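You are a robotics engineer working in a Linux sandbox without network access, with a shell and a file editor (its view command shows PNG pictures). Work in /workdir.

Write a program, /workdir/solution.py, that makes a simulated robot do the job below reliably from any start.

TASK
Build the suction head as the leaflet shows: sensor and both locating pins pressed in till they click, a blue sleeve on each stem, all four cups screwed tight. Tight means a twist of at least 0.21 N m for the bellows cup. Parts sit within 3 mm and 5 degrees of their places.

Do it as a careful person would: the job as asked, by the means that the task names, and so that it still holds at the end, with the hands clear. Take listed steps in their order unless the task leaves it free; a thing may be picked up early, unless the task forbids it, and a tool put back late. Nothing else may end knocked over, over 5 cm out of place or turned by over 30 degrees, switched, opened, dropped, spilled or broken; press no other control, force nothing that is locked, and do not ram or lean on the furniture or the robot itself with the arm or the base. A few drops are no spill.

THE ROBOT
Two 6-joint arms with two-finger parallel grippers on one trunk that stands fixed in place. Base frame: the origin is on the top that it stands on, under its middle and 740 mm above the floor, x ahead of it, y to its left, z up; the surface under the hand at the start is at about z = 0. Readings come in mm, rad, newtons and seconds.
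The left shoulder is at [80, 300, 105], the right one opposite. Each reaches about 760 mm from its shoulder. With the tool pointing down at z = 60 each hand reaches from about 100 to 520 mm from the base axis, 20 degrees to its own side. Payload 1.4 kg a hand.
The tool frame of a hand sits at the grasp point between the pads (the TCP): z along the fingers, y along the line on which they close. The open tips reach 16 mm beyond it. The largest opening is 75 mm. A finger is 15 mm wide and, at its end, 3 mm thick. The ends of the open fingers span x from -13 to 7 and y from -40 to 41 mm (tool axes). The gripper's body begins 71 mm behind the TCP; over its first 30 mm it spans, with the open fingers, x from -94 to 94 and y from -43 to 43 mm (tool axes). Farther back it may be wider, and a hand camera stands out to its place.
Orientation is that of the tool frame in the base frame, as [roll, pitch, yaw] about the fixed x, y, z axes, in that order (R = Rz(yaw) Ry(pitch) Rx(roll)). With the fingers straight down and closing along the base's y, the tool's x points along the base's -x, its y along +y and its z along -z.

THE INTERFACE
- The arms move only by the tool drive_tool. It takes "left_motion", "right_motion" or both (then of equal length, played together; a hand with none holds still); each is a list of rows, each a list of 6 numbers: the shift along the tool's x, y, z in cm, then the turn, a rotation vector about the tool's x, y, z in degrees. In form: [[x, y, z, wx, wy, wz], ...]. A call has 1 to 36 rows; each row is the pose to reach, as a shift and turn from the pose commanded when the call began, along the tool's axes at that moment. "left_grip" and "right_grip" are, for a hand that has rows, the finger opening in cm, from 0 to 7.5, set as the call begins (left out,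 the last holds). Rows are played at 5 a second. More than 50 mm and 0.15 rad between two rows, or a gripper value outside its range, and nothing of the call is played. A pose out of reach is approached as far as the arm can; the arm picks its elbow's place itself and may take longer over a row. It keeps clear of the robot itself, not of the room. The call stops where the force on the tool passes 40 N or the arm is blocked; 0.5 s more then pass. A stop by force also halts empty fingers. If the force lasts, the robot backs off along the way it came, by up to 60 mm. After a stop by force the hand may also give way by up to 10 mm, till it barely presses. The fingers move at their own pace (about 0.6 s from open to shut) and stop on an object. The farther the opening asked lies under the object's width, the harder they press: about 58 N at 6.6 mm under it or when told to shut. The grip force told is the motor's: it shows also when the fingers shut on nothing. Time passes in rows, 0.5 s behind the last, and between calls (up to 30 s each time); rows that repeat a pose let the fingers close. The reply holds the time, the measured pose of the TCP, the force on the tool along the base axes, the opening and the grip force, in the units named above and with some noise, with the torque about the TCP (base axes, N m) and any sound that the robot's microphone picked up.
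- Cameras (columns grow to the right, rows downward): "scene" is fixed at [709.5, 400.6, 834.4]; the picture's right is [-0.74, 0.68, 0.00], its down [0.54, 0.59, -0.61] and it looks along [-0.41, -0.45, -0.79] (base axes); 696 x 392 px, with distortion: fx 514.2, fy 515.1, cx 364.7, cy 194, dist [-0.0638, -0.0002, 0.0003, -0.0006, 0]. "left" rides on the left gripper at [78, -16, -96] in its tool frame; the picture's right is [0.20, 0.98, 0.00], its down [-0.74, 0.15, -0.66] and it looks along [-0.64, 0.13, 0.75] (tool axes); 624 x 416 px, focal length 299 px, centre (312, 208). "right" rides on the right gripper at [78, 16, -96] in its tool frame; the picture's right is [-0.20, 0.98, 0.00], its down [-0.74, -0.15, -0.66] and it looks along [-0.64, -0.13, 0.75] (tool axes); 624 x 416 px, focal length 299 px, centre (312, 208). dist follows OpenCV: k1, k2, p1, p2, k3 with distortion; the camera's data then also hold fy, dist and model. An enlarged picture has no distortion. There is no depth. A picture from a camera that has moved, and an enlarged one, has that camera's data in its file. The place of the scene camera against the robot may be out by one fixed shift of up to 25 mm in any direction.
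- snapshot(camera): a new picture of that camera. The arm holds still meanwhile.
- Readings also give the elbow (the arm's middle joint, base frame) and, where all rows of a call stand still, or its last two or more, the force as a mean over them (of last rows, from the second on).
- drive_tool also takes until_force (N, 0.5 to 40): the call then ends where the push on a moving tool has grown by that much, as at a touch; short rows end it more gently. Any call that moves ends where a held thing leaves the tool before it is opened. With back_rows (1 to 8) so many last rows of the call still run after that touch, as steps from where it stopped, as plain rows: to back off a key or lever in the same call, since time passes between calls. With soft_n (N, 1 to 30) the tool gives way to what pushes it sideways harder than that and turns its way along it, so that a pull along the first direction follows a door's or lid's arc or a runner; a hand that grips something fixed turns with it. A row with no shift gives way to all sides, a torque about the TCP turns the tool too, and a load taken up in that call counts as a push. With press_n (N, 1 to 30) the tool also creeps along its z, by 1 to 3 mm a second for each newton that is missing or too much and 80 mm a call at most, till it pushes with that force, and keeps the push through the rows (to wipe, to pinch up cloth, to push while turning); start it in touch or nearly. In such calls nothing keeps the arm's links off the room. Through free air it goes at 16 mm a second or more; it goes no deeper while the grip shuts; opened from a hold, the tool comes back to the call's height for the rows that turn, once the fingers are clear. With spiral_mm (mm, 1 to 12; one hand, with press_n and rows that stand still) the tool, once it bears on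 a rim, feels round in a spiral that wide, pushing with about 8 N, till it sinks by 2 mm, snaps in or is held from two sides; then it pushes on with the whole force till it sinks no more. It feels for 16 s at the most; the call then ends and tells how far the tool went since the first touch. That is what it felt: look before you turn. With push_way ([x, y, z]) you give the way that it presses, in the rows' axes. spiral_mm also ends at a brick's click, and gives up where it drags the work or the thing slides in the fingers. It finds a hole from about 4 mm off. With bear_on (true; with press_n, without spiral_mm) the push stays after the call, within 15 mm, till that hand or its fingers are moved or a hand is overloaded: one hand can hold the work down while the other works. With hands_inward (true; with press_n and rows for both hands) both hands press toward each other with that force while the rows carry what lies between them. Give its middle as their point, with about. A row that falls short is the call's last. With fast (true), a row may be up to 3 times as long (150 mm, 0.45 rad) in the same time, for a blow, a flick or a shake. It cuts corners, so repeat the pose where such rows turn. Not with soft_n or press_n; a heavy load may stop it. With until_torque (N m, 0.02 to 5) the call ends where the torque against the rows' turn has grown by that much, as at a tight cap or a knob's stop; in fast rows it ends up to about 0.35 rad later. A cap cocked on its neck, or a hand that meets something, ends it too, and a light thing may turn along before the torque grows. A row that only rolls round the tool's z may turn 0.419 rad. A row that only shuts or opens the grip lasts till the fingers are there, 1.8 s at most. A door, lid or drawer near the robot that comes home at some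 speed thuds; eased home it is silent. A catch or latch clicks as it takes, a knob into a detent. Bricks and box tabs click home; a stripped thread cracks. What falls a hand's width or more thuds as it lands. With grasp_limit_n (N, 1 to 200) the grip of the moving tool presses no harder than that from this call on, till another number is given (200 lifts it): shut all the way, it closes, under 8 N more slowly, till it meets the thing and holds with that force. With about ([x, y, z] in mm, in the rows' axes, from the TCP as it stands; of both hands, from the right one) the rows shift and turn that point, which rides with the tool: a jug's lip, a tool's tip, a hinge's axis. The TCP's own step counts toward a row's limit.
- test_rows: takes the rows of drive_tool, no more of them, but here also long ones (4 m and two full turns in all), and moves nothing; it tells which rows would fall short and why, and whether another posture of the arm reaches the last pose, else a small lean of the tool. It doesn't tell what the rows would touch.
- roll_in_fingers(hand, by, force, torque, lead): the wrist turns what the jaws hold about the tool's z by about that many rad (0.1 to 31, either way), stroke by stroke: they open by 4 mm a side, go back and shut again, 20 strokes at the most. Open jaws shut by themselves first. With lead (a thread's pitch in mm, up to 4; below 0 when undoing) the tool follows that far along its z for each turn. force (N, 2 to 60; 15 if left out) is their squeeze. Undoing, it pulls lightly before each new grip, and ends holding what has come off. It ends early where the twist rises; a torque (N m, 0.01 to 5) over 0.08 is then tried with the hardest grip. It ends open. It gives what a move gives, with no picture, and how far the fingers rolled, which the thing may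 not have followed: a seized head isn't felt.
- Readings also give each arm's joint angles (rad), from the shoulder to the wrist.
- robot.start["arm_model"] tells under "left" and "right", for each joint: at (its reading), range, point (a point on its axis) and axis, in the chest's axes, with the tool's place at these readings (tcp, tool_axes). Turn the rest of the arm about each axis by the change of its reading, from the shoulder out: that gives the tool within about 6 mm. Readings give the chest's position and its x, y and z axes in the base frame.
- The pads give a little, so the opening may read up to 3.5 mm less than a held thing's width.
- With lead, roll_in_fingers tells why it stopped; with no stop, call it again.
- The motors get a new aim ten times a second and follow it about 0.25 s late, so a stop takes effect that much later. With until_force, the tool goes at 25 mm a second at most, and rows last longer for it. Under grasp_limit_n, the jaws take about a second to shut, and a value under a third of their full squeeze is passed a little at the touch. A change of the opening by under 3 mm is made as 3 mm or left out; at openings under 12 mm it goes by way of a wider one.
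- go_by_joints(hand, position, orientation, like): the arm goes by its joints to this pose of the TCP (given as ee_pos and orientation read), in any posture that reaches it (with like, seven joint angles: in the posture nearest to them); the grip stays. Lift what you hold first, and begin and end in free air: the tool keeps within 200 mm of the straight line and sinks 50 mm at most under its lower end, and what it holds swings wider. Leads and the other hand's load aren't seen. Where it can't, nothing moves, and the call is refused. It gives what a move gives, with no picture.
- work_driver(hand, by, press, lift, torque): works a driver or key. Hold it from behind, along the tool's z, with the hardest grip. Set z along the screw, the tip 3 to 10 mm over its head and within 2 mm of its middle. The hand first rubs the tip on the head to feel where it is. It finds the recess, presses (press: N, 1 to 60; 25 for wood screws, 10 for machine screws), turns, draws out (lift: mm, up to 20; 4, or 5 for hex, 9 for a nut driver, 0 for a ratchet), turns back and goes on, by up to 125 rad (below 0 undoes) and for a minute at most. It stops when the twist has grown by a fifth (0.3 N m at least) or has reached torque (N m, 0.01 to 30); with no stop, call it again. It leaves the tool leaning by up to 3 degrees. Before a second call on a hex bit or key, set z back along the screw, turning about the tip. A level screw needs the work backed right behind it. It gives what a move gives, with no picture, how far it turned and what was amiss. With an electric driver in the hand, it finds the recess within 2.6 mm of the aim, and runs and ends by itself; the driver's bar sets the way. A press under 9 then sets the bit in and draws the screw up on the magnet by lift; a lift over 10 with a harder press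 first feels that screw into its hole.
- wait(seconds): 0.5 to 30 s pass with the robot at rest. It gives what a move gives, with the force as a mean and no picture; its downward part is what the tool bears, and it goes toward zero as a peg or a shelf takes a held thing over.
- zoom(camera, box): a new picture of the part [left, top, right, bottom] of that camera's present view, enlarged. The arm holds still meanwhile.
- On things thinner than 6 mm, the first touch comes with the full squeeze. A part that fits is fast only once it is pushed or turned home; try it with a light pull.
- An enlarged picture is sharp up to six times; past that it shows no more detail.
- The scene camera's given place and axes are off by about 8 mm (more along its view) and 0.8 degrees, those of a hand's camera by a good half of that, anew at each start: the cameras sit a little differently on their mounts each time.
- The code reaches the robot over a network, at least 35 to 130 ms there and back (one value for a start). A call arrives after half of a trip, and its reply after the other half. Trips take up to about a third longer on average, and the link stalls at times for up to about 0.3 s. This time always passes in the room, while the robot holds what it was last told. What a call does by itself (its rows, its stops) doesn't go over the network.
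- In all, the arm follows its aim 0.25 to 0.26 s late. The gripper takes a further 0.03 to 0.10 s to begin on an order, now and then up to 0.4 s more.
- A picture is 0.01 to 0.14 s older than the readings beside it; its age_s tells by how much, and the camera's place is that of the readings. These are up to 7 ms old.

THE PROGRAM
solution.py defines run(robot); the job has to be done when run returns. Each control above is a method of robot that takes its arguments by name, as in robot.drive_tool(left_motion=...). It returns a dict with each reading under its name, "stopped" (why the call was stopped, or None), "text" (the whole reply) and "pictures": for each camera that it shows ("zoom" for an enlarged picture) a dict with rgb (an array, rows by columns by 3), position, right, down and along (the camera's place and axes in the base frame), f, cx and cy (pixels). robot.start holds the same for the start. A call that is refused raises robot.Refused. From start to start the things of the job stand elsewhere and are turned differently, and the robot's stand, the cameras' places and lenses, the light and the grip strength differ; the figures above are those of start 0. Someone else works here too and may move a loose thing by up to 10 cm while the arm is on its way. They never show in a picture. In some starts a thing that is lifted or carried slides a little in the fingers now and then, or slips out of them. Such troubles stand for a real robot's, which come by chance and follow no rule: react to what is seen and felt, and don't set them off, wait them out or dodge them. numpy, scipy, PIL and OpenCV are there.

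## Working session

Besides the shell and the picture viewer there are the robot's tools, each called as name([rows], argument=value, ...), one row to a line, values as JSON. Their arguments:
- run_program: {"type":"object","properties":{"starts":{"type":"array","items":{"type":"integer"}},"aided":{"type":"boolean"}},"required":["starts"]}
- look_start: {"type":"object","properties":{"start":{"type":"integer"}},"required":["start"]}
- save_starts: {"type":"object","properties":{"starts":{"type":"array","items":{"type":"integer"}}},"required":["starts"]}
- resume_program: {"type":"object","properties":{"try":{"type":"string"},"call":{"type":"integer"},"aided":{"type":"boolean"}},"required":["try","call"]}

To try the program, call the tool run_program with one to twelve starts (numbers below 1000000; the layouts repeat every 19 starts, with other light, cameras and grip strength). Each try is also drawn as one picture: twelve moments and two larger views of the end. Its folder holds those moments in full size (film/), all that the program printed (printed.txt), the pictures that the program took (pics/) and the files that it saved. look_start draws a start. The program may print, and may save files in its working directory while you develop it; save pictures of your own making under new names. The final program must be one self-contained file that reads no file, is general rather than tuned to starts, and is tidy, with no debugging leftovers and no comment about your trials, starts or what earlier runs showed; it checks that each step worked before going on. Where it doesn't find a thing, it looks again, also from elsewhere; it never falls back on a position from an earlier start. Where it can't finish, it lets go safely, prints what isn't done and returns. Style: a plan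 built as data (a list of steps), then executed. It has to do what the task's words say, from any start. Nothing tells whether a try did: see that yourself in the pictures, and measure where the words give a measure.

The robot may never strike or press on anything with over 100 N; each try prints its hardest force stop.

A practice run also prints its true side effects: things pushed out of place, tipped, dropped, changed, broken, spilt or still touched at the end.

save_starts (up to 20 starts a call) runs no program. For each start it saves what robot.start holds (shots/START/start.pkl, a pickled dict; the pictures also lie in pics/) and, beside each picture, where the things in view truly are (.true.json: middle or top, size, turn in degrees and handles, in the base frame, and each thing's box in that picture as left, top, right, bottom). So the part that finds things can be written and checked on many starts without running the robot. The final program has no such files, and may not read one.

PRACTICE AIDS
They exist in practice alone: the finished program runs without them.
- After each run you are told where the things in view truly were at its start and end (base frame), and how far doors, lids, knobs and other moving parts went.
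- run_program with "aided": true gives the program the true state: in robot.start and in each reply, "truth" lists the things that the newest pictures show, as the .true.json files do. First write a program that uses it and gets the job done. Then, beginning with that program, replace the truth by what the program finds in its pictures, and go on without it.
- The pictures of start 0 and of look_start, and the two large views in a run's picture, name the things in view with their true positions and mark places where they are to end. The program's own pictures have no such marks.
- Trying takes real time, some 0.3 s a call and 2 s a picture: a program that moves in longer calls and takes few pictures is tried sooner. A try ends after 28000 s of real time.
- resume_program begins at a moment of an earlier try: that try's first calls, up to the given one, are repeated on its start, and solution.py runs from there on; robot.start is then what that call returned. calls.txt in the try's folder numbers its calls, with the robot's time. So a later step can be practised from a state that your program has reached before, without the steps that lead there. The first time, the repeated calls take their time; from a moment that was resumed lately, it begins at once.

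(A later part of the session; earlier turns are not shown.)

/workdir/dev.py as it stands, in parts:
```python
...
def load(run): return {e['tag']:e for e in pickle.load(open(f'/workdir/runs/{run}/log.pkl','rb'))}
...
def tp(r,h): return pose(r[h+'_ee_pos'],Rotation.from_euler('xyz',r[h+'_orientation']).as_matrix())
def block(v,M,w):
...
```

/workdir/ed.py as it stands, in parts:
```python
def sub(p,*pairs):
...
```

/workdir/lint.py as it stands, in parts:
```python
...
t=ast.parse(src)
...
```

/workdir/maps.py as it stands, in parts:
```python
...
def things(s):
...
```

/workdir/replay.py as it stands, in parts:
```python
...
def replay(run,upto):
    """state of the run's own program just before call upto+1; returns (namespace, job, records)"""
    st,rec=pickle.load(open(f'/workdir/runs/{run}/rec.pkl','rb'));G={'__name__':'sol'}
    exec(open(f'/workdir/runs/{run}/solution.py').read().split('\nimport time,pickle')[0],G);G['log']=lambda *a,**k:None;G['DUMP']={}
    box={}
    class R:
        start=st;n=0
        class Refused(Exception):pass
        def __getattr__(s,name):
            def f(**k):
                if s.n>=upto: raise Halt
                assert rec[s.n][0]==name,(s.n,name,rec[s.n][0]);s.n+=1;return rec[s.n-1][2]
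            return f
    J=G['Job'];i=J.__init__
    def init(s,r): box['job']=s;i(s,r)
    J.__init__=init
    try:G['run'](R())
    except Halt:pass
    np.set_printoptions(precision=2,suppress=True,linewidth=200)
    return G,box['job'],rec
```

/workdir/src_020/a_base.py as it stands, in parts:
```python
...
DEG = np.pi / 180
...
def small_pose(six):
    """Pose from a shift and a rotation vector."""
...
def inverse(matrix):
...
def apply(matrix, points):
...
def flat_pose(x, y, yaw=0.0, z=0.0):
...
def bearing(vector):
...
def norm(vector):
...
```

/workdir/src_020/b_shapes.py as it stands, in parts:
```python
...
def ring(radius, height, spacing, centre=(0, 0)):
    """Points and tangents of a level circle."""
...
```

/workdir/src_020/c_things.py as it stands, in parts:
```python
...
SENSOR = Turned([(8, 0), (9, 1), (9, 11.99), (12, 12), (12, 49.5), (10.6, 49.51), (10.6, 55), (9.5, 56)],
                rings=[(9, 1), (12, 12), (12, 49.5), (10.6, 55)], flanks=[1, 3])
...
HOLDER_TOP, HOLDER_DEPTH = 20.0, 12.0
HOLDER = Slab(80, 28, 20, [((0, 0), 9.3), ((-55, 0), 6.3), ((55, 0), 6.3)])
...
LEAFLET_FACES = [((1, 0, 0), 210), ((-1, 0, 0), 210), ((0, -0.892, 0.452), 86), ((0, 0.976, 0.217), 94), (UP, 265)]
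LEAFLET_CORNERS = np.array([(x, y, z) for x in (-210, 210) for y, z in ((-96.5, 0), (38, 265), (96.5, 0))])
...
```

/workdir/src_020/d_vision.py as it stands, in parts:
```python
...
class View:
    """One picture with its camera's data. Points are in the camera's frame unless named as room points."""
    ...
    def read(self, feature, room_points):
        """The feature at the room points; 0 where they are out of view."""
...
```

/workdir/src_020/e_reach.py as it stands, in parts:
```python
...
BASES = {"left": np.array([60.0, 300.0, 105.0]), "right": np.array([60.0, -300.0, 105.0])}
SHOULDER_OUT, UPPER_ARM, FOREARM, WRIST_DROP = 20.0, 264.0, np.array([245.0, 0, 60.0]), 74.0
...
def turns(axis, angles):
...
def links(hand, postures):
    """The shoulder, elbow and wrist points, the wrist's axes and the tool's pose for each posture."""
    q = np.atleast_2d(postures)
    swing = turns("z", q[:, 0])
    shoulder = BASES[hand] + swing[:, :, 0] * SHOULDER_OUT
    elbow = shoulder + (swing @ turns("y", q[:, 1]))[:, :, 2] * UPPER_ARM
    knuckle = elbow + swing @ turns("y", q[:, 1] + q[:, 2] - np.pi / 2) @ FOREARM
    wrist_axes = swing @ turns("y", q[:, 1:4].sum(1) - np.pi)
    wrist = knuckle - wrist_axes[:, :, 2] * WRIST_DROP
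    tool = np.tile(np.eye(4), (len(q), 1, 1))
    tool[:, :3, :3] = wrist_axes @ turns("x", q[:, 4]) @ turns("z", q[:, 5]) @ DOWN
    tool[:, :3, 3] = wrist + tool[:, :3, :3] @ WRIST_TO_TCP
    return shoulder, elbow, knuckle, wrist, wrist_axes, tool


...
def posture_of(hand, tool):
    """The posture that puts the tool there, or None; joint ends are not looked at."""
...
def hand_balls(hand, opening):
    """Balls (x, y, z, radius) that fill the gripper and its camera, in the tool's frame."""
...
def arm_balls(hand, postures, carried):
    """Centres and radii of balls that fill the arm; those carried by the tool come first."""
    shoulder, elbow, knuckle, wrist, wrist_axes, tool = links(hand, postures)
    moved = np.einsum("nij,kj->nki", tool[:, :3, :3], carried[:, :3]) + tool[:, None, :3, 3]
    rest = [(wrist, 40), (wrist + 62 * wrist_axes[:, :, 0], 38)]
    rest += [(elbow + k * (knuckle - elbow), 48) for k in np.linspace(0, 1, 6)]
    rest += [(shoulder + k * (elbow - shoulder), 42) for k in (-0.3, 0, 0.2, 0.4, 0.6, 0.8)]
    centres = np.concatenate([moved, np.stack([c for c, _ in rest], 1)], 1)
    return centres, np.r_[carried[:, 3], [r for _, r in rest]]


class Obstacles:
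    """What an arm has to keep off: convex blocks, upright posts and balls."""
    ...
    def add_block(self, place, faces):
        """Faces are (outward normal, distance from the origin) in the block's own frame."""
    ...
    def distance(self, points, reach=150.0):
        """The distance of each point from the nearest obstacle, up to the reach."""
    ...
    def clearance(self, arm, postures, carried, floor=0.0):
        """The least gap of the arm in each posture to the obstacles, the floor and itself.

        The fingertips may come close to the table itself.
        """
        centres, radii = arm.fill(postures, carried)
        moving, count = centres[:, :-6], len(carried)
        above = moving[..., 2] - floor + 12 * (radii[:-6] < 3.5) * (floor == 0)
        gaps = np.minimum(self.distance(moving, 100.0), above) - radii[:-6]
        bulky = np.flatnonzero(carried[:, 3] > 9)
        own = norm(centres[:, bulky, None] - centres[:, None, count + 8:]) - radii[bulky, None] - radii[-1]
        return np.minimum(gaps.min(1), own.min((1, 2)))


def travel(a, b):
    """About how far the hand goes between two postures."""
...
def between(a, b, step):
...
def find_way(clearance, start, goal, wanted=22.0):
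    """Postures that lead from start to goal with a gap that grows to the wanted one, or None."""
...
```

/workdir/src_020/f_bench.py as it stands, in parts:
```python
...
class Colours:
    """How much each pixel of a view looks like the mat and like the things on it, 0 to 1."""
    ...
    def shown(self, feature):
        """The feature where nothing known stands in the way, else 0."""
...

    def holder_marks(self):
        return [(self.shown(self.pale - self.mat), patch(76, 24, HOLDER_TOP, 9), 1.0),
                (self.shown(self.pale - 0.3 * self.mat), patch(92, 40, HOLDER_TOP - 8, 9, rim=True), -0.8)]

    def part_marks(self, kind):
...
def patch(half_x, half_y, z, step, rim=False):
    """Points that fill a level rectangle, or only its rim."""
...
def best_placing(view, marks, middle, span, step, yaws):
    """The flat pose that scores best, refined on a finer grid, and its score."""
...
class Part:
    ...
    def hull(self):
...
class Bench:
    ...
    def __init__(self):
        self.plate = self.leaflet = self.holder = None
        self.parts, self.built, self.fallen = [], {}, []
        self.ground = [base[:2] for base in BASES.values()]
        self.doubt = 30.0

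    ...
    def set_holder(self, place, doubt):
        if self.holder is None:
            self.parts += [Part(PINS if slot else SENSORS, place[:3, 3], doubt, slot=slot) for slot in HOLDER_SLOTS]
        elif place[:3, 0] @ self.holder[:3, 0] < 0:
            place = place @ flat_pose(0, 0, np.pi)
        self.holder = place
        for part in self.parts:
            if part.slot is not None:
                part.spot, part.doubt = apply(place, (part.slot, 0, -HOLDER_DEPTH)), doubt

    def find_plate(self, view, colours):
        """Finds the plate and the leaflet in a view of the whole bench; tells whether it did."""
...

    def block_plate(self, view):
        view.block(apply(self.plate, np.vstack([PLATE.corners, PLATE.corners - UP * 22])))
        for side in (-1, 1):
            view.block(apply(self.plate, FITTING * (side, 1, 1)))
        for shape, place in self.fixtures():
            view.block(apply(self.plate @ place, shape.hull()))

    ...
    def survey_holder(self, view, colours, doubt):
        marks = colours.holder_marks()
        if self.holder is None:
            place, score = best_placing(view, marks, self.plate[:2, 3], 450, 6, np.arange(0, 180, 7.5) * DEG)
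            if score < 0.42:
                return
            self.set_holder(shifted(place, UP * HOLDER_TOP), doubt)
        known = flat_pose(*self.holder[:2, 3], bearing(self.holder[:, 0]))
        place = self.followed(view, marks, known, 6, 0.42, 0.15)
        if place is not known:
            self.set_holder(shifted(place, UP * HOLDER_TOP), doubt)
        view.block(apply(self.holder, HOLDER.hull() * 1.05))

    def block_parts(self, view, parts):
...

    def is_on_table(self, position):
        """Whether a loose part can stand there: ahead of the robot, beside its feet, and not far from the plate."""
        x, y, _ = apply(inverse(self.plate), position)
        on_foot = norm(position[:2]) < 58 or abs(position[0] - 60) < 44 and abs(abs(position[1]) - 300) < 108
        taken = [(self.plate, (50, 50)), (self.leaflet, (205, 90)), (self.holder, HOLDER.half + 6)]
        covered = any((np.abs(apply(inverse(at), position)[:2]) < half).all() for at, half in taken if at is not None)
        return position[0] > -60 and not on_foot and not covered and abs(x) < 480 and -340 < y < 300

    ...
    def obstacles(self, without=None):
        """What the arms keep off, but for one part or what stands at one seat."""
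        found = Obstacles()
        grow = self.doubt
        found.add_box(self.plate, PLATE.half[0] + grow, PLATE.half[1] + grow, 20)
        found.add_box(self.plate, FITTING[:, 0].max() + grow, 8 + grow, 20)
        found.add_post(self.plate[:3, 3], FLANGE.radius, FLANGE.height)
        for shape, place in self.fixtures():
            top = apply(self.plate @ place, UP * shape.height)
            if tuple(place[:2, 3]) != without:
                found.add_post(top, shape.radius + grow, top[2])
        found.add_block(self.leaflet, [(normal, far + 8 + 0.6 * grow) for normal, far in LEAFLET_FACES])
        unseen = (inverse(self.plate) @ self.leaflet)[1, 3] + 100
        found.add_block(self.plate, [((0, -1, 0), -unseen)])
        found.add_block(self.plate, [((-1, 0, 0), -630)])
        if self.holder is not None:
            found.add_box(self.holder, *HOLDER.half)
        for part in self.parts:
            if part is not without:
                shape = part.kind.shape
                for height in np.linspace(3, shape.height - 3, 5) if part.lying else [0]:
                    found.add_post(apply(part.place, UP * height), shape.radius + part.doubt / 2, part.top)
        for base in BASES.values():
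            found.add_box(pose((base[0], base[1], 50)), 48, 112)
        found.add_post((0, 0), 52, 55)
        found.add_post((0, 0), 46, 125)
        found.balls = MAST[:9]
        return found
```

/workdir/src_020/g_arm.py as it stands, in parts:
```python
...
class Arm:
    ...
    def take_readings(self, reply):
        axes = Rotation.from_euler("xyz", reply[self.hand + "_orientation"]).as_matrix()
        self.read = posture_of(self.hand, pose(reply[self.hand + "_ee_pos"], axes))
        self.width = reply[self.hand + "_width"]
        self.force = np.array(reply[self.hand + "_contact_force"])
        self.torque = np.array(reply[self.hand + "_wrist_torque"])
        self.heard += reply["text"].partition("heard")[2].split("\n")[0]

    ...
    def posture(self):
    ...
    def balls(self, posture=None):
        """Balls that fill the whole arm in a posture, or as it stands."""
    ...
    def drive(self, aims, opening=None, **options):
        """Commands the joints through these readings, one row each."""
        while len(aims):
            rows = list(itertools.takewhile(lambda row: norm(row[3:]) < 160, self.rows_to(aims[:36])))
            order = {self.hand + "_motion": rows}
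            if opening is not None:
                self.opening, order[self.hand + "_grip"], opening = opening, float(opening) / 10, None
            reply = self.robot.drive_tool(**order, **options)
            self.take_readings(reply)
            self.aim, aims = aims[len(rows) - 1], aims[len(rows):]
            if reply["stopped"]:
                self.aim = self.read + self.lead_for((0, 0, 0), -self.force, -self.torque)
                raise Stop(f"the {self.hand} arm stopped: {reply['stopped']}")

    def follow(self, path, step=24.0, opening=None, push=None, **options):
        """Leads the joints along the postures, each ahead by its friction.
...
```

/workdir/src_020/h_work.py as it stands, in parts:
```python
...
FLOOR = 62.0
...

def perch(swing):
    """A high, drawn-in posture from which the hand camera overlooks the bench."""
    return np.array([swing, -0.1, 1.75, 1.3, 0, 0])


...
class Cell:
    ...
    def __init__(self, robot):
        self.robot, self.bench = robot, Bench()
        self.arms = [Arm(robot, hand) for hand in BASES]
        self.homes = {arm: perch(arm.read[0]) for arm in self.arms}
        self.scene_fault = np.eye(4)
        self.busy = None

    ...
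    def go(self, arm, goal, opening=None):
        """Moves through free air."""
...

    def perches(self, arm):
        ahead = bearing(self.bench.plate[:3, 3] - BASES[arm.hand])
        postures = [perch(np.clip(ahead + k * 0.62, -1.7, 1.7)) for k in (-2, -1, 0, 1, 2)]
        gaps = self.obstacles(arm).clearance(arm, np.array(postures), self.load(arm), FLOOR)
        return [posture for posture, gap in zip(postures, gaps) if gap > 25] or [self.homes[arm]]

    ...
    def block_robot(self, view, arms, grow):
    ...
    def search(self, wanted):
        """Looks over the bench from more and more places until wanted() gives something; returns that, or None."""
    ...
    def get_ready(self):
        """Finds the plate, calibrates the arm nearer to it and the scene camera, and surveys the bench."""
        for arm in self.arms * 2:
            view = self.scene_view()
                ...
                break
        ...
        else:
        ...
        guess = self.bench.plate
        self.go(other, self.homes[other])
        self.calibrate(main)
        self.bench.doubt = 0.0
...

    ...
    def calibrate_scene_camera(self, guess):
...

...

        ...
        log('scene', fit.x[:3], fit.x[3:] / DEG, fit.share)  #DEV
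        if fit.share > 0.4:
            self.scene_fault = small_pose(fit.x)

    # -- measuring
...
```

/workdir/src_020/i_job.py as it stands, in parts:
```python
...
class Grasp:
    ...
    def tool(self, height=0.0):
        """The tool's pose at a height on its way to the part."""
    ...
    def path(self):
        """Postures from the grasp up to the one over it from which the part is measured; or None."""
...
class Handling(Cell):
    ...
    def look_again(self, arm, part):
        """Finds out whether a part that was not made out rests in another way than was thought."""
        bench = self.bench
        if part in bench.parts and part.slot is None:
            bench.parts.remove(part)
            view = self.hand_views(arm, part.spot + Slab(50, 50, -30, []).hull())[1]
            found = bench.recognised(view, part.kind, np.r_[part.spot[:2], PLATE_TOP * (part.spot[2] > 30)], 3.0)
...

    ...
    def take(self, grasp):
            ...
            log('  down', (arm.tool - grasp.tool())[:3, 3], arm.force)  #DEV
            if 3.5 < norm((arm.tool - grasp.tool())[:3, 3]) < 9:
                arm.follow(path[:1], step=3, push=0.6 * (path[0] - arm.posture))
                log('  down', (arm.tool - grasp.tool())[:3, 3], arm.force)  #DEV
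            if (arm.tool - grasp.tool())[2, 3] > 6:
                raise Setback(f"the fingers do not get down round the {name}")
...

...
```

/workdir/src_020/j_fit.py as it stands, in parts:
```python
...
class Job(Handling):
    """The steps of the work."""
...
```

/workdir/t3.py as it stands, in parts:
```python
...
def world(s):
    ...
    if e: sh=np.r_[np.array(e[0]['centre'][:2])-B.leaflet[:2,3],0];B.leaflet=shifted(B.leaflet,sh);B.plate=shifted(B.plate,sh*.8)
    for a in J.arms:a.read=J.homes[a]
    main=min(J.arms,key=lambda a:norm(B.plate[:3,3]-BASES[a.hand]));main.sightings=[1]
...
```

View /workdir/runs/020_start16/film.png

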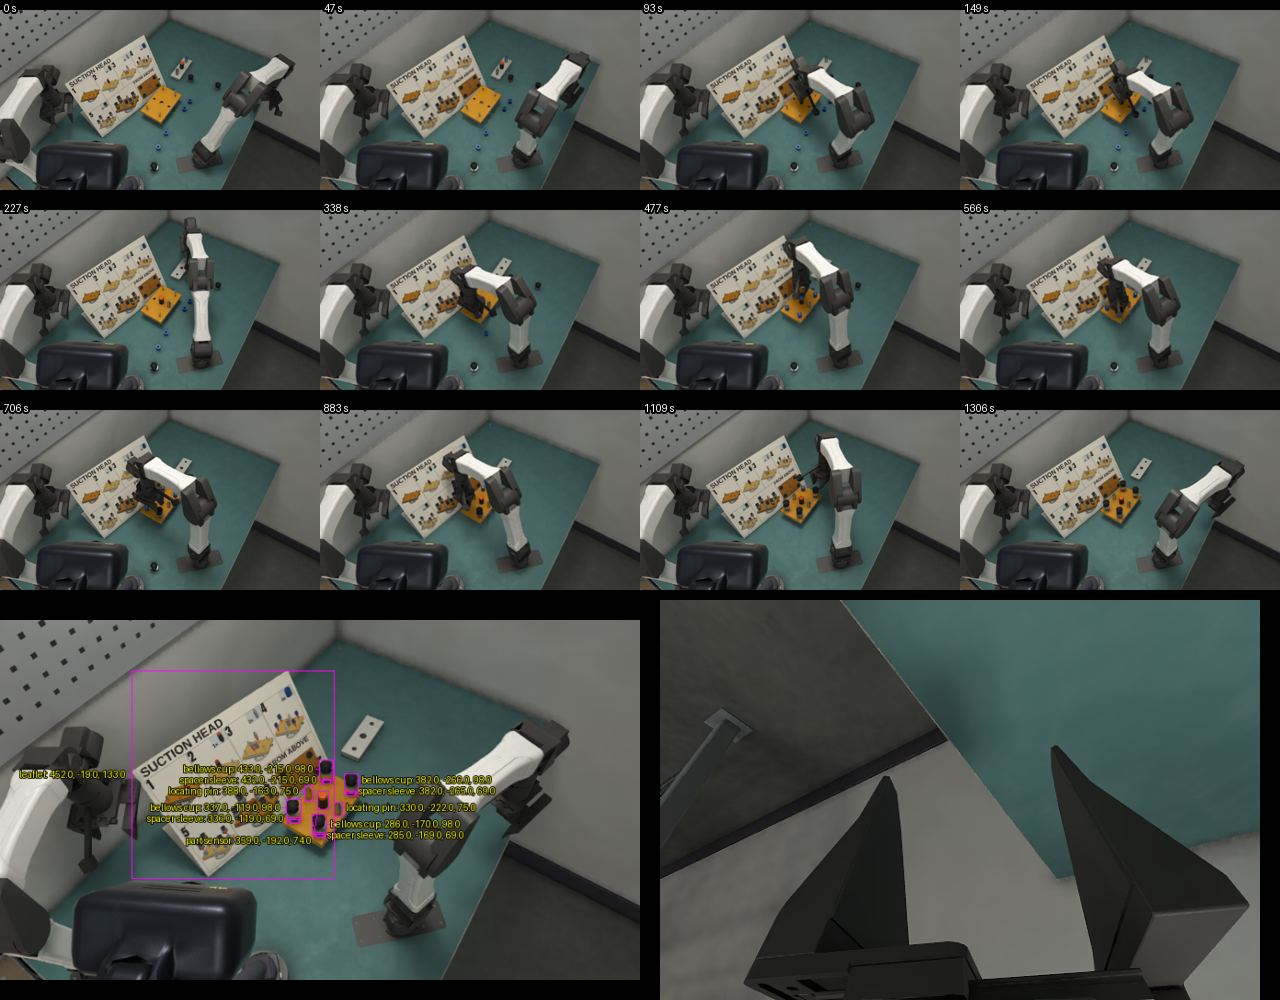

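```bash
cd /workdir && cat > q13.py <<'EOF'
from dev import *
run=sys.argv[1];L=flat_pose(float(sys.argv[2]),float(sys.argv[3]),float(sys.argv[4])*DEG)
st,rec=pickle.load(open(f'runs/{run}/rec.pkl','rb'))
ob=Obstacles();ob.add_block(L,LEAFLET_FACES)
C={h:tp(st,h) for h in BASES};out=[]
for i,(n,k,o) in enumerate(rec,1):
    if n!='drive_tool':continue
    for h in BASES:
        if h+'_motion' in k:
            r=np.array(k[h+'_motion']);P=[C[h]@small_pose(x*np.repeat([10,DEG],3)) for x in r];C[h]=P[-1] if not o['stopped'] else tp(o,h)
            q=[posture_of(h,p) for p in P];q=np.array([a for a in q if a is not None])
            c,R=arm_balls(h,q,hand_balls(h,o[h+'_width']));d=ob.distance(c)-R;j=np.unravel_index(d.argmin(),d.shape)
            out.append((round(d.min(),1),i,h,int(j[0]),len(q),int(j[1])-len(R),apply(inverse(L),c[j]).round(),o[h+'_contact_force']))
for e in sorted(out,key=lambda e:e[0])[:8]:print(*e)
print([e[:3] for e in out[:8]])
EOF
python q13.py 020_start16 456 -16 -57; python - <<'EOF'
from replay import *
for n in (2,20,300,700):
    G,J,rec=replay('020_start16',n);print(J.bench.leaflet[:3,3],np.degrees(G['bearing'](J.bench.leaflet[:,0])))
EOF
```

```text
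-4.2 2 left 0 6 -37 [-225.   45.  223.] [0.6, -1.0, 0.7]
-0.6 3 left 0 2 -47 [-222.   32.  239.] [-1.6, 0.3, -1.0]
8.3 679 right 8 34 -56 [154. -37. 156.] [3.2, 0.6, 0.6]
8.9 694 right 8 34 -56 [153. -39. 154.] [1.9, 0.3, 0.5]
9.7 696 right 13 33 -57 [153. -41. 153.] [1.9, -0.3, 2.0]
10.3 684 right 8 34 -56 [153. -39. 157.] [1.7, 0.1, 0.3]
10.3 699 right 8 34 -56 [153. -39. 156.] [1.7, 0.7, -1.5]
10.4 681 right 13 33 -57 [152. -41. 154.] [0.6, -1.5, 2.3]
[(np.float64(-4.2), 2, 'left'), (np.float64(-0.6), 3, 'left'), (np.float64(102.0), 4, 'right'), (np.float64(102.0), 6, 'right'), (np.float64(102.0), 8, 'right'), (np.float64(102.0), 10, 'right'), (np.float64(102.0), 12, 'right'), (np.float64(93.5), 13, 'right')]
[453. -22.   0.] -57.00000000000003
[457. -14.   0.] -55.50000000000003
[457. -14.   0.] -55.50000000000003
[457. -14.   0.] -55.50000000000003
```

```bash
cd /workdir && cat calls.py | head -20; python calls.py 020_start16 1 5; python - <<'EOF'
import pickle,cv2,numpy as np
st,rec=pickle.load(open('runs/020_start16/rec.pkl','rb'))
print(st['text'][:900])
a=st['pictures']['scene']['rgb'];b=st['pictures']['left']['rgb'];b=cv2.resize(b,(588,392))
cv2.imwrite('v/a.png',np.hstack([a,b])[...,::-1])
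EOF
```

```text
import sys,pickle
exec(open('/workdir/dev.py').read())
st,rec=pickle.load(open(f'/workdir/runs/{sys.argv[1]}/rec.pkl','rb'))
for i in range(int(sys.argv[2]),int(sys.argv[3])+1):
    n,k,o=rec[i-1]
    if n=='drive_tool':
        h='left' if 'left_motion' in k else 'right';q=posture_of(h,tp(o,h))
        print(i,len(k[h+'_motion']),k.get(h+'_grip',''),np.array(k[h+'_motion'][-1]).round(1),'->',np.array(o[h+'_ee_pos']),q,np.array(o[h+'_contact_force']),o[h+'_width'],(o['stopped'] or '')[:70],o['text'].partition('heard')[2][:30].split('\n')[0])
2 6  [ -0.1   1.   -3.    0.7 -13.5  11.4] -> [298.7 254.5 167.7] [-0.19 -0.13  1.76  1.3   0.   -0.  ] [ 0.6 -1.   0.7] 74.9  
3 2  [-0.3 -0.4  0.   0.8  0.9 -0.7] -> [299.8 251.6 167.6] [-0.2  -0.11  1.74  1.3  -0.01  0.  ] [-1.6  0.3 -1. ] 74.9  
4 26 7.5 [-12.5  42.2  -4.9  -3.4 -11.5 -19.6] -> [ 316.8 -207.   161.9] [0.34 0.   1.66 1.28 0.02 0.  ] [2.4 0.8 0.9] 74.9  
t: 0.0
left_ee_pos: [297.3, 243.6, 138.0]
left_orientation: [-3.141, -0.019, 3.14]
left_contact_force: [0.6, -0.2, -0.2]
left_wrist_torque: [-0.03, 0.0, 0.0]
left_width: 74.9
left_grip_force: 0.1
left_joint angles: [0.195, 0.073, 0.0, 1.702, 1.384, 1.566, 0.194]
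left_elbow: [98.1, 292.1, 367.9]
right_ee_pos: [188.2, -628.5, 118.9]
right_orientation: [-3.131, -0.003, 3.137]
right_contact_force: [-0.8, 1.0, 0.2]
right_wrist_torque: [-0.02, 0.0, 0.0]
right_width: 74.9
right_grip_force: 0.1
right_joint angles: [-1.084, 0.377, 0.0, 1.4, 1.356, 1.578, -1.08]
right_elbow: [114.9, -403.8, 349.9]
chest position: [-0.0, 0.1, 105.0]
chest axes: [[1.0, 0.0, 0.0], [0.0, 1.0, 0.0], [0.0, 0.0, 1.0]]
```

View /workdir/v/a.png

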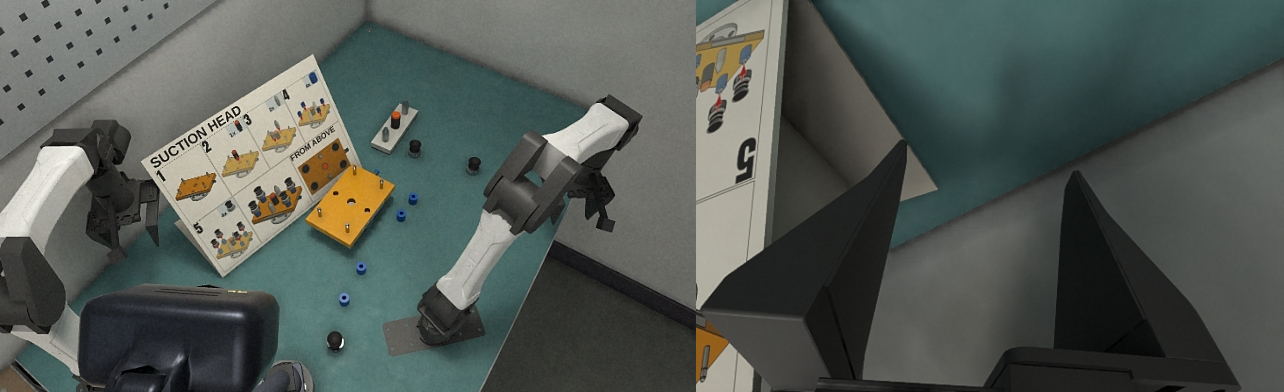

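```bash
cd /workdir && python - <<'EOF'
import ed
ed.sub('e_reach.py','''    """The shoulder, elbow and wrist points, the wrist's axes and the tool's pose for each posture."""''',
'''    """Points of the arm from the shoulder out, the wrist's axes and the tool's pose for each posture."""''',
'''    knuckle = elbow + swing @ turns("y", q[:, 1] + q[:, 2] - np.pi / 2) @ FOREARM
''','''    forearm_axes = swing @ turns("y", q[:, 1] + q[:, 2] - np.pi / 2)
    crook, knuckle = elbow + forearm_axes[:, :, 2] * FOREARM[2], elbow + forearm_axes @ FOREARM
''','''    return shoulder, elbow, knuckle, wrist, wrist_axes, tool
''','''    return shoulder, elbow, crook, knuckle, wrist, wrist_axes, tool
''','''    shoulder, elbow, knuckle, wrist, wrist_axes, tool = links(hand, postures)''','''    shoulder, elbow, crook, knuckle, wrist, wrist_axes, tool = links(hand, postures)''',
'''    rest += [(elbow + k * (knuckle - elbow), 48) for k in np.linspace(0, 1, 6)]
''','''    rest += [(elbow, 48)] + [(crook + k * (knuckle - crook), 48) for k in np.linspace(0, 1, 7)]
''','''        moving, count = centres[:, :-6], len(carried)
''','''        moving, upper_arm = centres[:, :-6], centres[:, None, -6:]
''','''centres[:, None, count + 8:])''','''upper_arm)''')
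ed.sub('h_work.py','''def perch(swing):
    """A high, drawn-in posture from which the hand camera overlooks the bench."""
    return np.array([swing, -0.1, 1.75, 1.3, 0, 0])
''','''def perch(swing, roll=0.0, tuck=0.0):
    """A high, drawn-in posture from which the hand camera overlooks the bench."""
    return np.array([swing, -0.1 - tuck, 1.75 + tuck, 1.3, 0, roll])
''','''perch(arm.read[0]) for arm in self.arms}''','''perch(arm.read[0], arm.read[5]) for arm in self.arms}''',
'''    def perches(self, arm):''','''    def find_home(self, arm):
        """A perch near the arm's present posture that keeps well off everything."""
        postures = np.array([perch(arm.read[0] + swing, arm.read[5], tuck)
                             for swing in np.linspace(-0.6, 0.6, 9) for tuck in (0, 0.12, 0.24)])
        postures = postures[np.abs(postures[:, 0]) < 1.7]
        gaps = self.obstacles(arm).clearance(arm, postures, self.load(arm), FLOOR)
        return postures[np.argmax(np.minimum(gaps, 40) - 0.06 * travel(postures, arm.posture))]

    def perches(self, arm):''','''        self.go(other, self.homes[other])
''','''        self.homes = {arm: self.find_home(arm) for arm in self.arms}
        self.go(other, self.homes[other])
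''','''        if fit.share > 0.4:
            bench.set_holder(camera @ fit.place, 2.0)
''','''        bench.holder_missed = fit.share <= 0.4
        if fit.share > 0.4:
            bench.set_holder(camera @ fit.place, 2.0)
''')
ed.sub('f_bench.py','''    def holder_marks(self):
        return [(self.shown(self.pale - self.mat), patch(76, 24, HOLDER_TOP, 9), 1.0),
                (self.shown(self.pale - 0.3 * self.mat), patch(92, 40, HOLDER_TOP - 8, 9, rim=True), -0.8)]
''','''    def holder_marks(self, with_sensor):
        cap = ring(3, HOLDER_TOP - HOLDER_DEPTH + SENSOR.height - 1, 3)[0]
        return [(self.shown(self.pale - self.mat), patch(76, 24, HOLDER_TOP, 9), 1.0),
                (self.shown(self.pale - 0.3 * self.mat), patch(92, 40, HOLDER_TOP - 8, 9, rim=True), -0.8),
                (self.shown(self.orange) - 0.7, cap, 0.4 * with_sensor)]
''','''        self.parts, self.built, self.fallen = [], {}, []
''','''        self.holder_missed = True
        self.parts, self.built, self.fallen = [], {}, []
''','''        marks = colours.holder_marks()
        if self.holder is None:
            place, score = best_placing(view, marks, self.plate[:2, 3], 450, 6, np.arange(0, 180, 7.5) * DEG)
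            if score < 0.42:
                return
''','''        marks = colours.holder_marks(self.holder is None or any(part.slot == 0 for part in self.parts))
        if self.holder_missed:
            place, score = best_placing(view, marks, self.plate[:2, 3], 450, 6, np.arange(0, 180, 7.5) * DEG)
            if score < 0.42 or not self.is_on_table(place[:3, 3], beside_holder=False):
                return
''','''        self.holder = place
        for part in self.parts:''','''        self.holder, self.holder_missed = place, False
        for part in self.parts:''','''    def is_on_table(self, position):''','''    def is_on_table(self, position, beside_holder=True):''',
'''        taken = [(self.plate, (50, 50)), (self.leaflet, (205, 90)), (self.holder, HOLDER.half + 6)]
        covered = any((np.abs(apply(inverse(at), position)[:2]) < half).all() for at, half in taken if at is not None)
''','''        taken = [(self.plate, (50, 50)), (self.leaflet, (205, 90))]
        if beside_holder and not self.holder_missed:
            taken.append((self.holder, HOLDER.half + 6))
        covered = any((np.abs(apply(inverse(at), position)[:2]) < half).all() for at, half in taken)
''','''        view.block(apply(self.holder, HOLDER.hull() * 1.05))
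        found = []''','''        if self.holder is not None:
            view.block(apply(self.holder, HOLDER.hull() * 1.05))
        found = []''')
ed.sub('i_job.py','''            if 3.5 < norm((arm.tool - grasp.tool())[:3, 3]) < 9:
                arm.follow(path[:1], step=3, push=0.6 * (path[0] - arm.posture))''','''            if 4.5 < (arm.tool - grasp.tool())[2, 3] < 12:
                arm.follow(path[:1], step=3, push=0.5 * (path[0] - arm.posture))''','''[2, 3] > 6:''','''[2, 3] > 6.5:''',
'''        bench = self.bench
        if part in bench.parts and part.slot is None:''','''        bench = self.bench
        if part.slot is not None and bench.holder_missed:
            self.search(lambda: not bench.holder_missed)
        elif part.slot is None and part in bench.parts:''')
EOF
python lint.py; cat > q14.py <<'EOF'
from dev import *
from maps import things
import types
for s in range(38):
    d=pickle.load(open(f'shots/{s}/start.pkl','rb'));J=Job(types.SimpleNamespace(start=d));B=J.bench
    v=View(d['pictures']['scene']);J.block_robot(v,J.arms,5);C=Colours(v);ok=B.find_plate(v,C);v.block(apply(B.leaflet,LEAFLET_CORNERS*(1.04,1.08,1.02)))
    sen=[np.array(t['centre']) for t in things(s)+things((s+19)%38) if t['name']=='part sensor'][0]
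    o=[]
    for w in (0,1):
        P,sc=best_placing(v,C.holder_marks(w),B.plate[:2,3],450,6,np.arange(0,180,7.5)*DEG);o+=[round(sc,2),round(norm(P[:2,3]-sen[:2]))]
    hs=[]
    for a in J.arms:
        h=J.find_home(a);ob=J.obstacles(a);hs.append((round(ob.clearance(a,a.posture,J.load(a),FLOOR)[0]),round(ob.clearance(a,h,J.load(a),FLOOR)[0]),round(float(h[0]-a.read[0]),2),round(float(h[1]),2)))
    print(s,ok,o,hs)
EOF
python q14.py
```

```text
undefined []
unused ['run']
unknown attrs []
lines 2245 long 9
0 True [0.6, 20, 0.72, 20] [(28, 52, 0.0, -0.1), (30, 52, 0.15, -0.1)]
1 True [0.67, 13, 0.79, 13] [(41, 52, 0.0, -0.1), (43, 52, 0.0, -0.1)]
2 True [0.78, 22, 0.9, 22] [(-29, 32, -0.45, -0.34), (38, 52, 0.0, -0.1)]
3 True [0.79, 1, 0.91, 1] [(39, 52, 0.0, -0.1), (-56, 52, 0.3, -0.1)]
4 True [0.9, 19, 1.02, 19] [(7, 52, 0.0, -0.1), (44, 52, 0.0, -0.1)]
5 True [0.8, 5, 0.92, 5] [(-12, 52, -0.15, -0.34), (37, 52, 0.0, -0.1)]
6 True [0.33, 25, 0.44, 23] [(23, 46, -0.6, -0.1), (20, 52, 0.0, -0.1)]
7 True [0.7, 27, 0.82, 27] [(-56, 41, -0.6, -0.34), (37, 52, 0.0, -0.1)]
8 True [0.51, 29, 0.63, 29] [(-22, 51, 0.0, -0.34), (37, 52, 0.0, -0.1)]
9 True [0.63, 26, 0.75, 26] [(26, 52, -0.15, -0.1), (37, 52, 0.0, -0.1)]
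10 True [0.81, 17, 0.93, 17] [(19, 40, -0.3, -0.22), (37, 52, 0.0, -0.1)]
11 True [0.54, 24, 0.65, 24] [(-49, 43, -0.3, -0.22), (38, 52, 0.0, -0.1)]
12 True [0.61, 20, 0.73, 20] [(48, 52, 0.0, -0.1), (44, 52, 0.0, -0.1)]
13 True [0.89, 11, 1.01, 11] [(-99, -1, -0.6, -0.34), (47, 52, 0.0, -0.1)]
14 True [0.31, 163, 0.15, 62] [(-8, 44, -0.3, -0.22), (18, 52, 0.0, -0.1)]
15 True [0.61, 14, 0.73, 14] [(20, 43, -0.6, -0.1), (37, 52, 0.0, -0.1)]
16 True [0.78, 17, 0.9, 17] [(-86, 24, -0.45, -0.34), (38, 52, 0.0, -0.1)]
17 True [0.84, 19, 0.96, 19] [(38, 52, 0.0, -0.1), (38, 52, 0.0, -0.1)]
18 True [0.17, 30, 0.29, 28] [(12, 52, 0.0, -0.1), (43, 47, 0.0, -0.1)]
19 True [0.5, 28, 0.62, 28] [(28, 52, 0.0, -0.1), (37, 50, 0.0, -0.1)]
20 True [0.68, 5, 0.8, 5] [(42, 52, 0.0, -0.1), (44, 52, 0.0, -0.1)]
21 True [0.46, 35, 0.58, 35] [(-13, 36, -0.6, -0.1), (38, 52, 0.0, -0.1)]
22 True [0.95, 22, 1.07, 22] [(40, 52, 0.0, -0.1), (-46, 46, 0.15, -0.1)]
23 True [0.86, 16, 0.98, 16] [(20, 52, 0.0, -0.1), (44, 52, 0.0, -0.1)]
24 True [0.78, 27, 0.9, 27] [(15, 47, 0.0, -0.22), (37, 52, 0.0, -0.1)]
25 True [0.29, 537, 0.29, 537] [(7, 50, -0.6, -0.1), (20, 52, 0.0, -0.1)]
26 True [0.59, 9, 0.71, 9] [(-22, 41, -0.6, -0.34), (37, 52, 0.0, -0.1)]
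27 True [0.83, 14, 0.95, 14] [(1, 51, -0.3, -0.22), (37, 52, 0.0, -0.1)]
28 True [0.84, 21, 0.96, 21] [(-5, 51, -0.15, -0.22), (37, 52, 0.0, -0.1)]
29 True [0.63, 12, 0.75, 12] [(22, 42, 0.0, -0.34), (37, 52, 0.0, -0.1)]
30 True [0.49, 28, 0.61, 28] [(-35, 48, -0.3, -0.1), (38, 52, 0.0, -0.1)]
31 True [0.72, 23, 0.84, 23] [(48, 52, 0.0, -0.1), (45, 52, 0.0, -0.1)]
32 True [0.93, 19, 1.05, 19] [(-89, -25, -0.15, -0.34), (47, 52, 0.0, -0.1)]
33 True [0.18, 536, 0.25, 14] [(-42, 51, -0.6, -0.1), (18, 52, 0.0, -0.1)]
34 True [0.47, 28, 0.59, 28] [(21, 52, -0.6, -0.1), (37, 52, 0.0, -0.1)]
35 True [0.85, 25, 0.97, 25] [(-64, 33, -0.6, -0.22), (38, 52, 0.0, -0.1)]
36 True [0.49, 13, 0.61, 13] [(38, 52, 0.0, -0.1), (38, 52, 0.0, -0.1)]
37 True [0.15, 259, 0.23, 41] [(12, 52, 0.0, -0.1), (19, 33, 0.15, -0.1)]
```

```bash
cd /workdir && python - <<'EOF'
import ed
ed.sub('f_bench.py','''        unseen = (inverse(self.plate) @ self.leaflet)[1, 3] + 100
        found.add_block(self.plate, [((0, -1, 0), -unseen)])
        found.add_block(self.plate, [((-1, 0, 0), -630)])
''','''        for normal, distance in self.walls:
            found.add_block(np.eye(4), [(-normal, -distance)])
''','''        self.parts, self.built, self.fallen = [], {}, []
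''','''        self.parts, self.built, self.fallen, self.walls = [], {}, [], []
''','''    def block_plate(self, view):''','''    def set_walls(self, balls):
        """Takes walls to stand behind the leaflet and at the bench's end, but beyond these balls."""
        along, back = self.plate[:3, :2].T
        for normal, distance in ((back, back @ self.leaflet[:3, 3] + 100), (along, along @ self.plate[:3, 3] + 630)):
            self.walls.append((normal, max(distance, (balls[:, :3] @ normal + balls[:, 3]).max() + 12)))

    def block_plate(self, view):''')
ed.sub('h_work.py','''        self.homes = {arm: self.find_home(arm) for arm in self.arms}
''','''        self.bench.set_walls(np.vstack([arm.balls() for arm in self.arms]))
        self.homes = {arm: self.find_home(arm) for arm in self.arms}
''')
ed.sub('../t3.py','''    for a in J.arms:a.read=J.homes[a]''','''    B.set_walls(np.vstack([a.balls() for a in J.arms]));J.homes={a:J.find_home(a) for a in J.arms}
    for a in J.arms:a.read=J.homes[a]''')
EOF
cat > q14.py <<'EOF'
from dev import *
from maps import things
import types
for s in range(38):
    d=pickle.load(open(f'shots/{s}/start.pkl','rb'));J=Job(types.SimpleNamespace(start=d));B=J.bench
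    v=View(d['pictures']['scene']);J.block_robot(v,J.arms,5);C=Colours(v);ok=B.find_plate(v,C);B.set_walls(np.vstack([a.balls() for a in J.arms]))
    hs=[];e=[t for t in things(s)+things((s+19)%38) if t['name']=='leaflet']
    for a in J.arms:
        h=J.find_home(a);ob=J.obstacles(a);ld=J.load(a);way=None
        for w in (22,10): way=way or find_way(lambda q:ob.clearance(a,q,ld,FLOOR),a.posture,h,w)
        true=''
        if e and way:
            o=Obstacles();o.add_block(flat_pose(*e[0]['centre'][:2],bearing(B.leaflet[:,0])),LEAFLET_FACES);g=o.clearance(a,np.vstack([between(p,q,8) for p,q in zip(way,way[1:])]),ld,-99);true=f'true {g[0]:.0f}>{g.min():.0f}'
        hs.append((round(ob.clearance(a,a.posture,ld,FLOOR)[0]),round(ob.clearance(a,h,ld,FLOOR)[0]),round(float(h[0]-a.read[0]),2),round(float(h[1]),2),way and len(way),true))
    print(s,[h for h in hs if h[0]<30 or h[4]!=2],round(B.walls[0][1]-B.walls[0][0]@B.leaflet[:3,3]))
EOF
python q14.py
```

```text
0 [(28, 52, 0.0, -0.1, 2, 'true 52>52')] 100
1 [] 100
2 [(12, 31, 0.0, -0.34, 3, 'true 52>38')] 141
3 [(-22, 52, 0.0, -0.1, 2, 'true 11>11')] 168
4 [(7, 52, 0.0, -0.1, 2, 'true 45>45')] 100
5 [(-12, 37, 0.0, -0.22, 2, 'true 28>28')] 117
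6 [(23, 46, -0.6, -0.1, 3, 'true 52>52'), (20, 52, 0.0, -0.1, 2, 'true 52>52')] 100
7 [(-9, 37, 0.0, -0.34, 3, 'true 1>1')] 168
8 [(-22, 52, 0.0, -0.34, 2, 'true 22>22')] 101
9 [(26, 52, -0.15, -0.1, 2, 'true 52>52')] 100
10 [(19, 40, -0.3, -0.22, 2, 'true 52>52')] 100
11 [(12, 52, -0.15, -0.1, 2, 'true 52>52')] 161
12 [] 100
13 [(12, 31, 0.15, -0.34, 3, 'true 35>35')] 211
14 [(-8, 44, -0.3, -0.22, 3, 'true 2>-3'), (18, 52, 0.0, -0.1, 2, 'true 52>52')] 110
15 [(20, 43, -0.6, -0.1, 4, 'true 52>48')] 100
16 [(-30, 30, 0.15, -0.34, 2, 'true -8>-8')] 198
17 [] 100
18 [(12, 52, 0.0, -0.1, 2, 'true 52>52')] 100
19 [(28, 52, 0.0, -0.1, 2, 'true 52>52')] 100
20 [] 100
21 [(12, 36, -0.6, -0.1, 3, 'true 52>52')] 125
22 [(-1, 52, 0.0, -0.1, 2, 'true 9>9')] 158
23 [(20, 52, 0.0, -0.1, 2, 'true 46>46')] 100
24 [(15, 47, 0.0, -0.22, 2, 'true 31>31')] 100
25 [(12, 50, -0.6, -0.1, 4, 'true 52>46'), (20, 52, 0.0, -0.1, 2, 'true 52>52')] 105
26 [(-21, 37, 0.0, -0.34, 3, 'true 1>1')] 134
27 [(1, 51, -0.3, -0.22, 3, 'true 27>27')] 111
28 [(12, 52, -0.15, -0.1, 2, 'true 52>52')] 117
29 [(22, 42, 0.0, -0.34, 3, 'true 52>52')] 100
30 [(12, 52, -0.15, -0.1, 2, 'true 52>52')] 147
31 [] 100
32 [(-3, 20, 0.15, -0.34, 3, 'true 35>35')] 201
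33 [(-42, 51, -0.6, -0.1, 3, 'true 2>-11'), (18, 52, 0.0, -0.1, 2, 'true 52>52')] 100
34 [(21, 52, -0.6, -0.1, 3, 'true 52>48')] 100
35 [(-54, 33, -0.6, -0.22, 4, 'true -7>-11')] 176
36 [] 100
37 [(12, 52, 0.0, -0.1, 2, 'true 52>52'), (19, 33, 0.15, -0.1, 2, 'true 52>52')] 100
```

```bash
cd /workdir && ls && wc -l src/*.py
```

```text
build.py
cal.py
cal2.py
cal3.py
calls.py
dev.py
devtail.py
dv.py
e1.py
e2.py
e3.py
e4.py
e5.py
ed.py
f1.py
f2.py
f3.py
f4.py
f5.py
f6.py
f7.py
f8.py
fr.py
fr2.py
g1.py
k1.py
kin0.py
l1.py
lint.py
maps.py
mont.py
o1.txt
o2.txt
p1.py
p2.py
pics
q1.py
q10.py
q11.py
q12.py
q13.py
q14.py
q2.py
q3.py
q4.py
q5.py
q6.py
q7.py
q8.py
q9.py
r1.py
r2.py
replay.py
runs
shots
show.py
solution.py
src
src_018
src_019
src_020
start0
t1.py
t2.py
t3.py
t4.py
t5.py
t6.py
t7.py
v
vis0.py
x1.py
xlib.py
    91 src/a_base.py
   113 src/b_shapes.py
    79 src/c_things.py
   205 src/d_vision.py
   183 src/e_reach.py
   331 src/f_bench.py
   245 src/g_arm.py
   361 src/h_work.py
   342 src/i_job.py
   290 src/j_fit.py
    40 src/k_run.py
  2280 total
```

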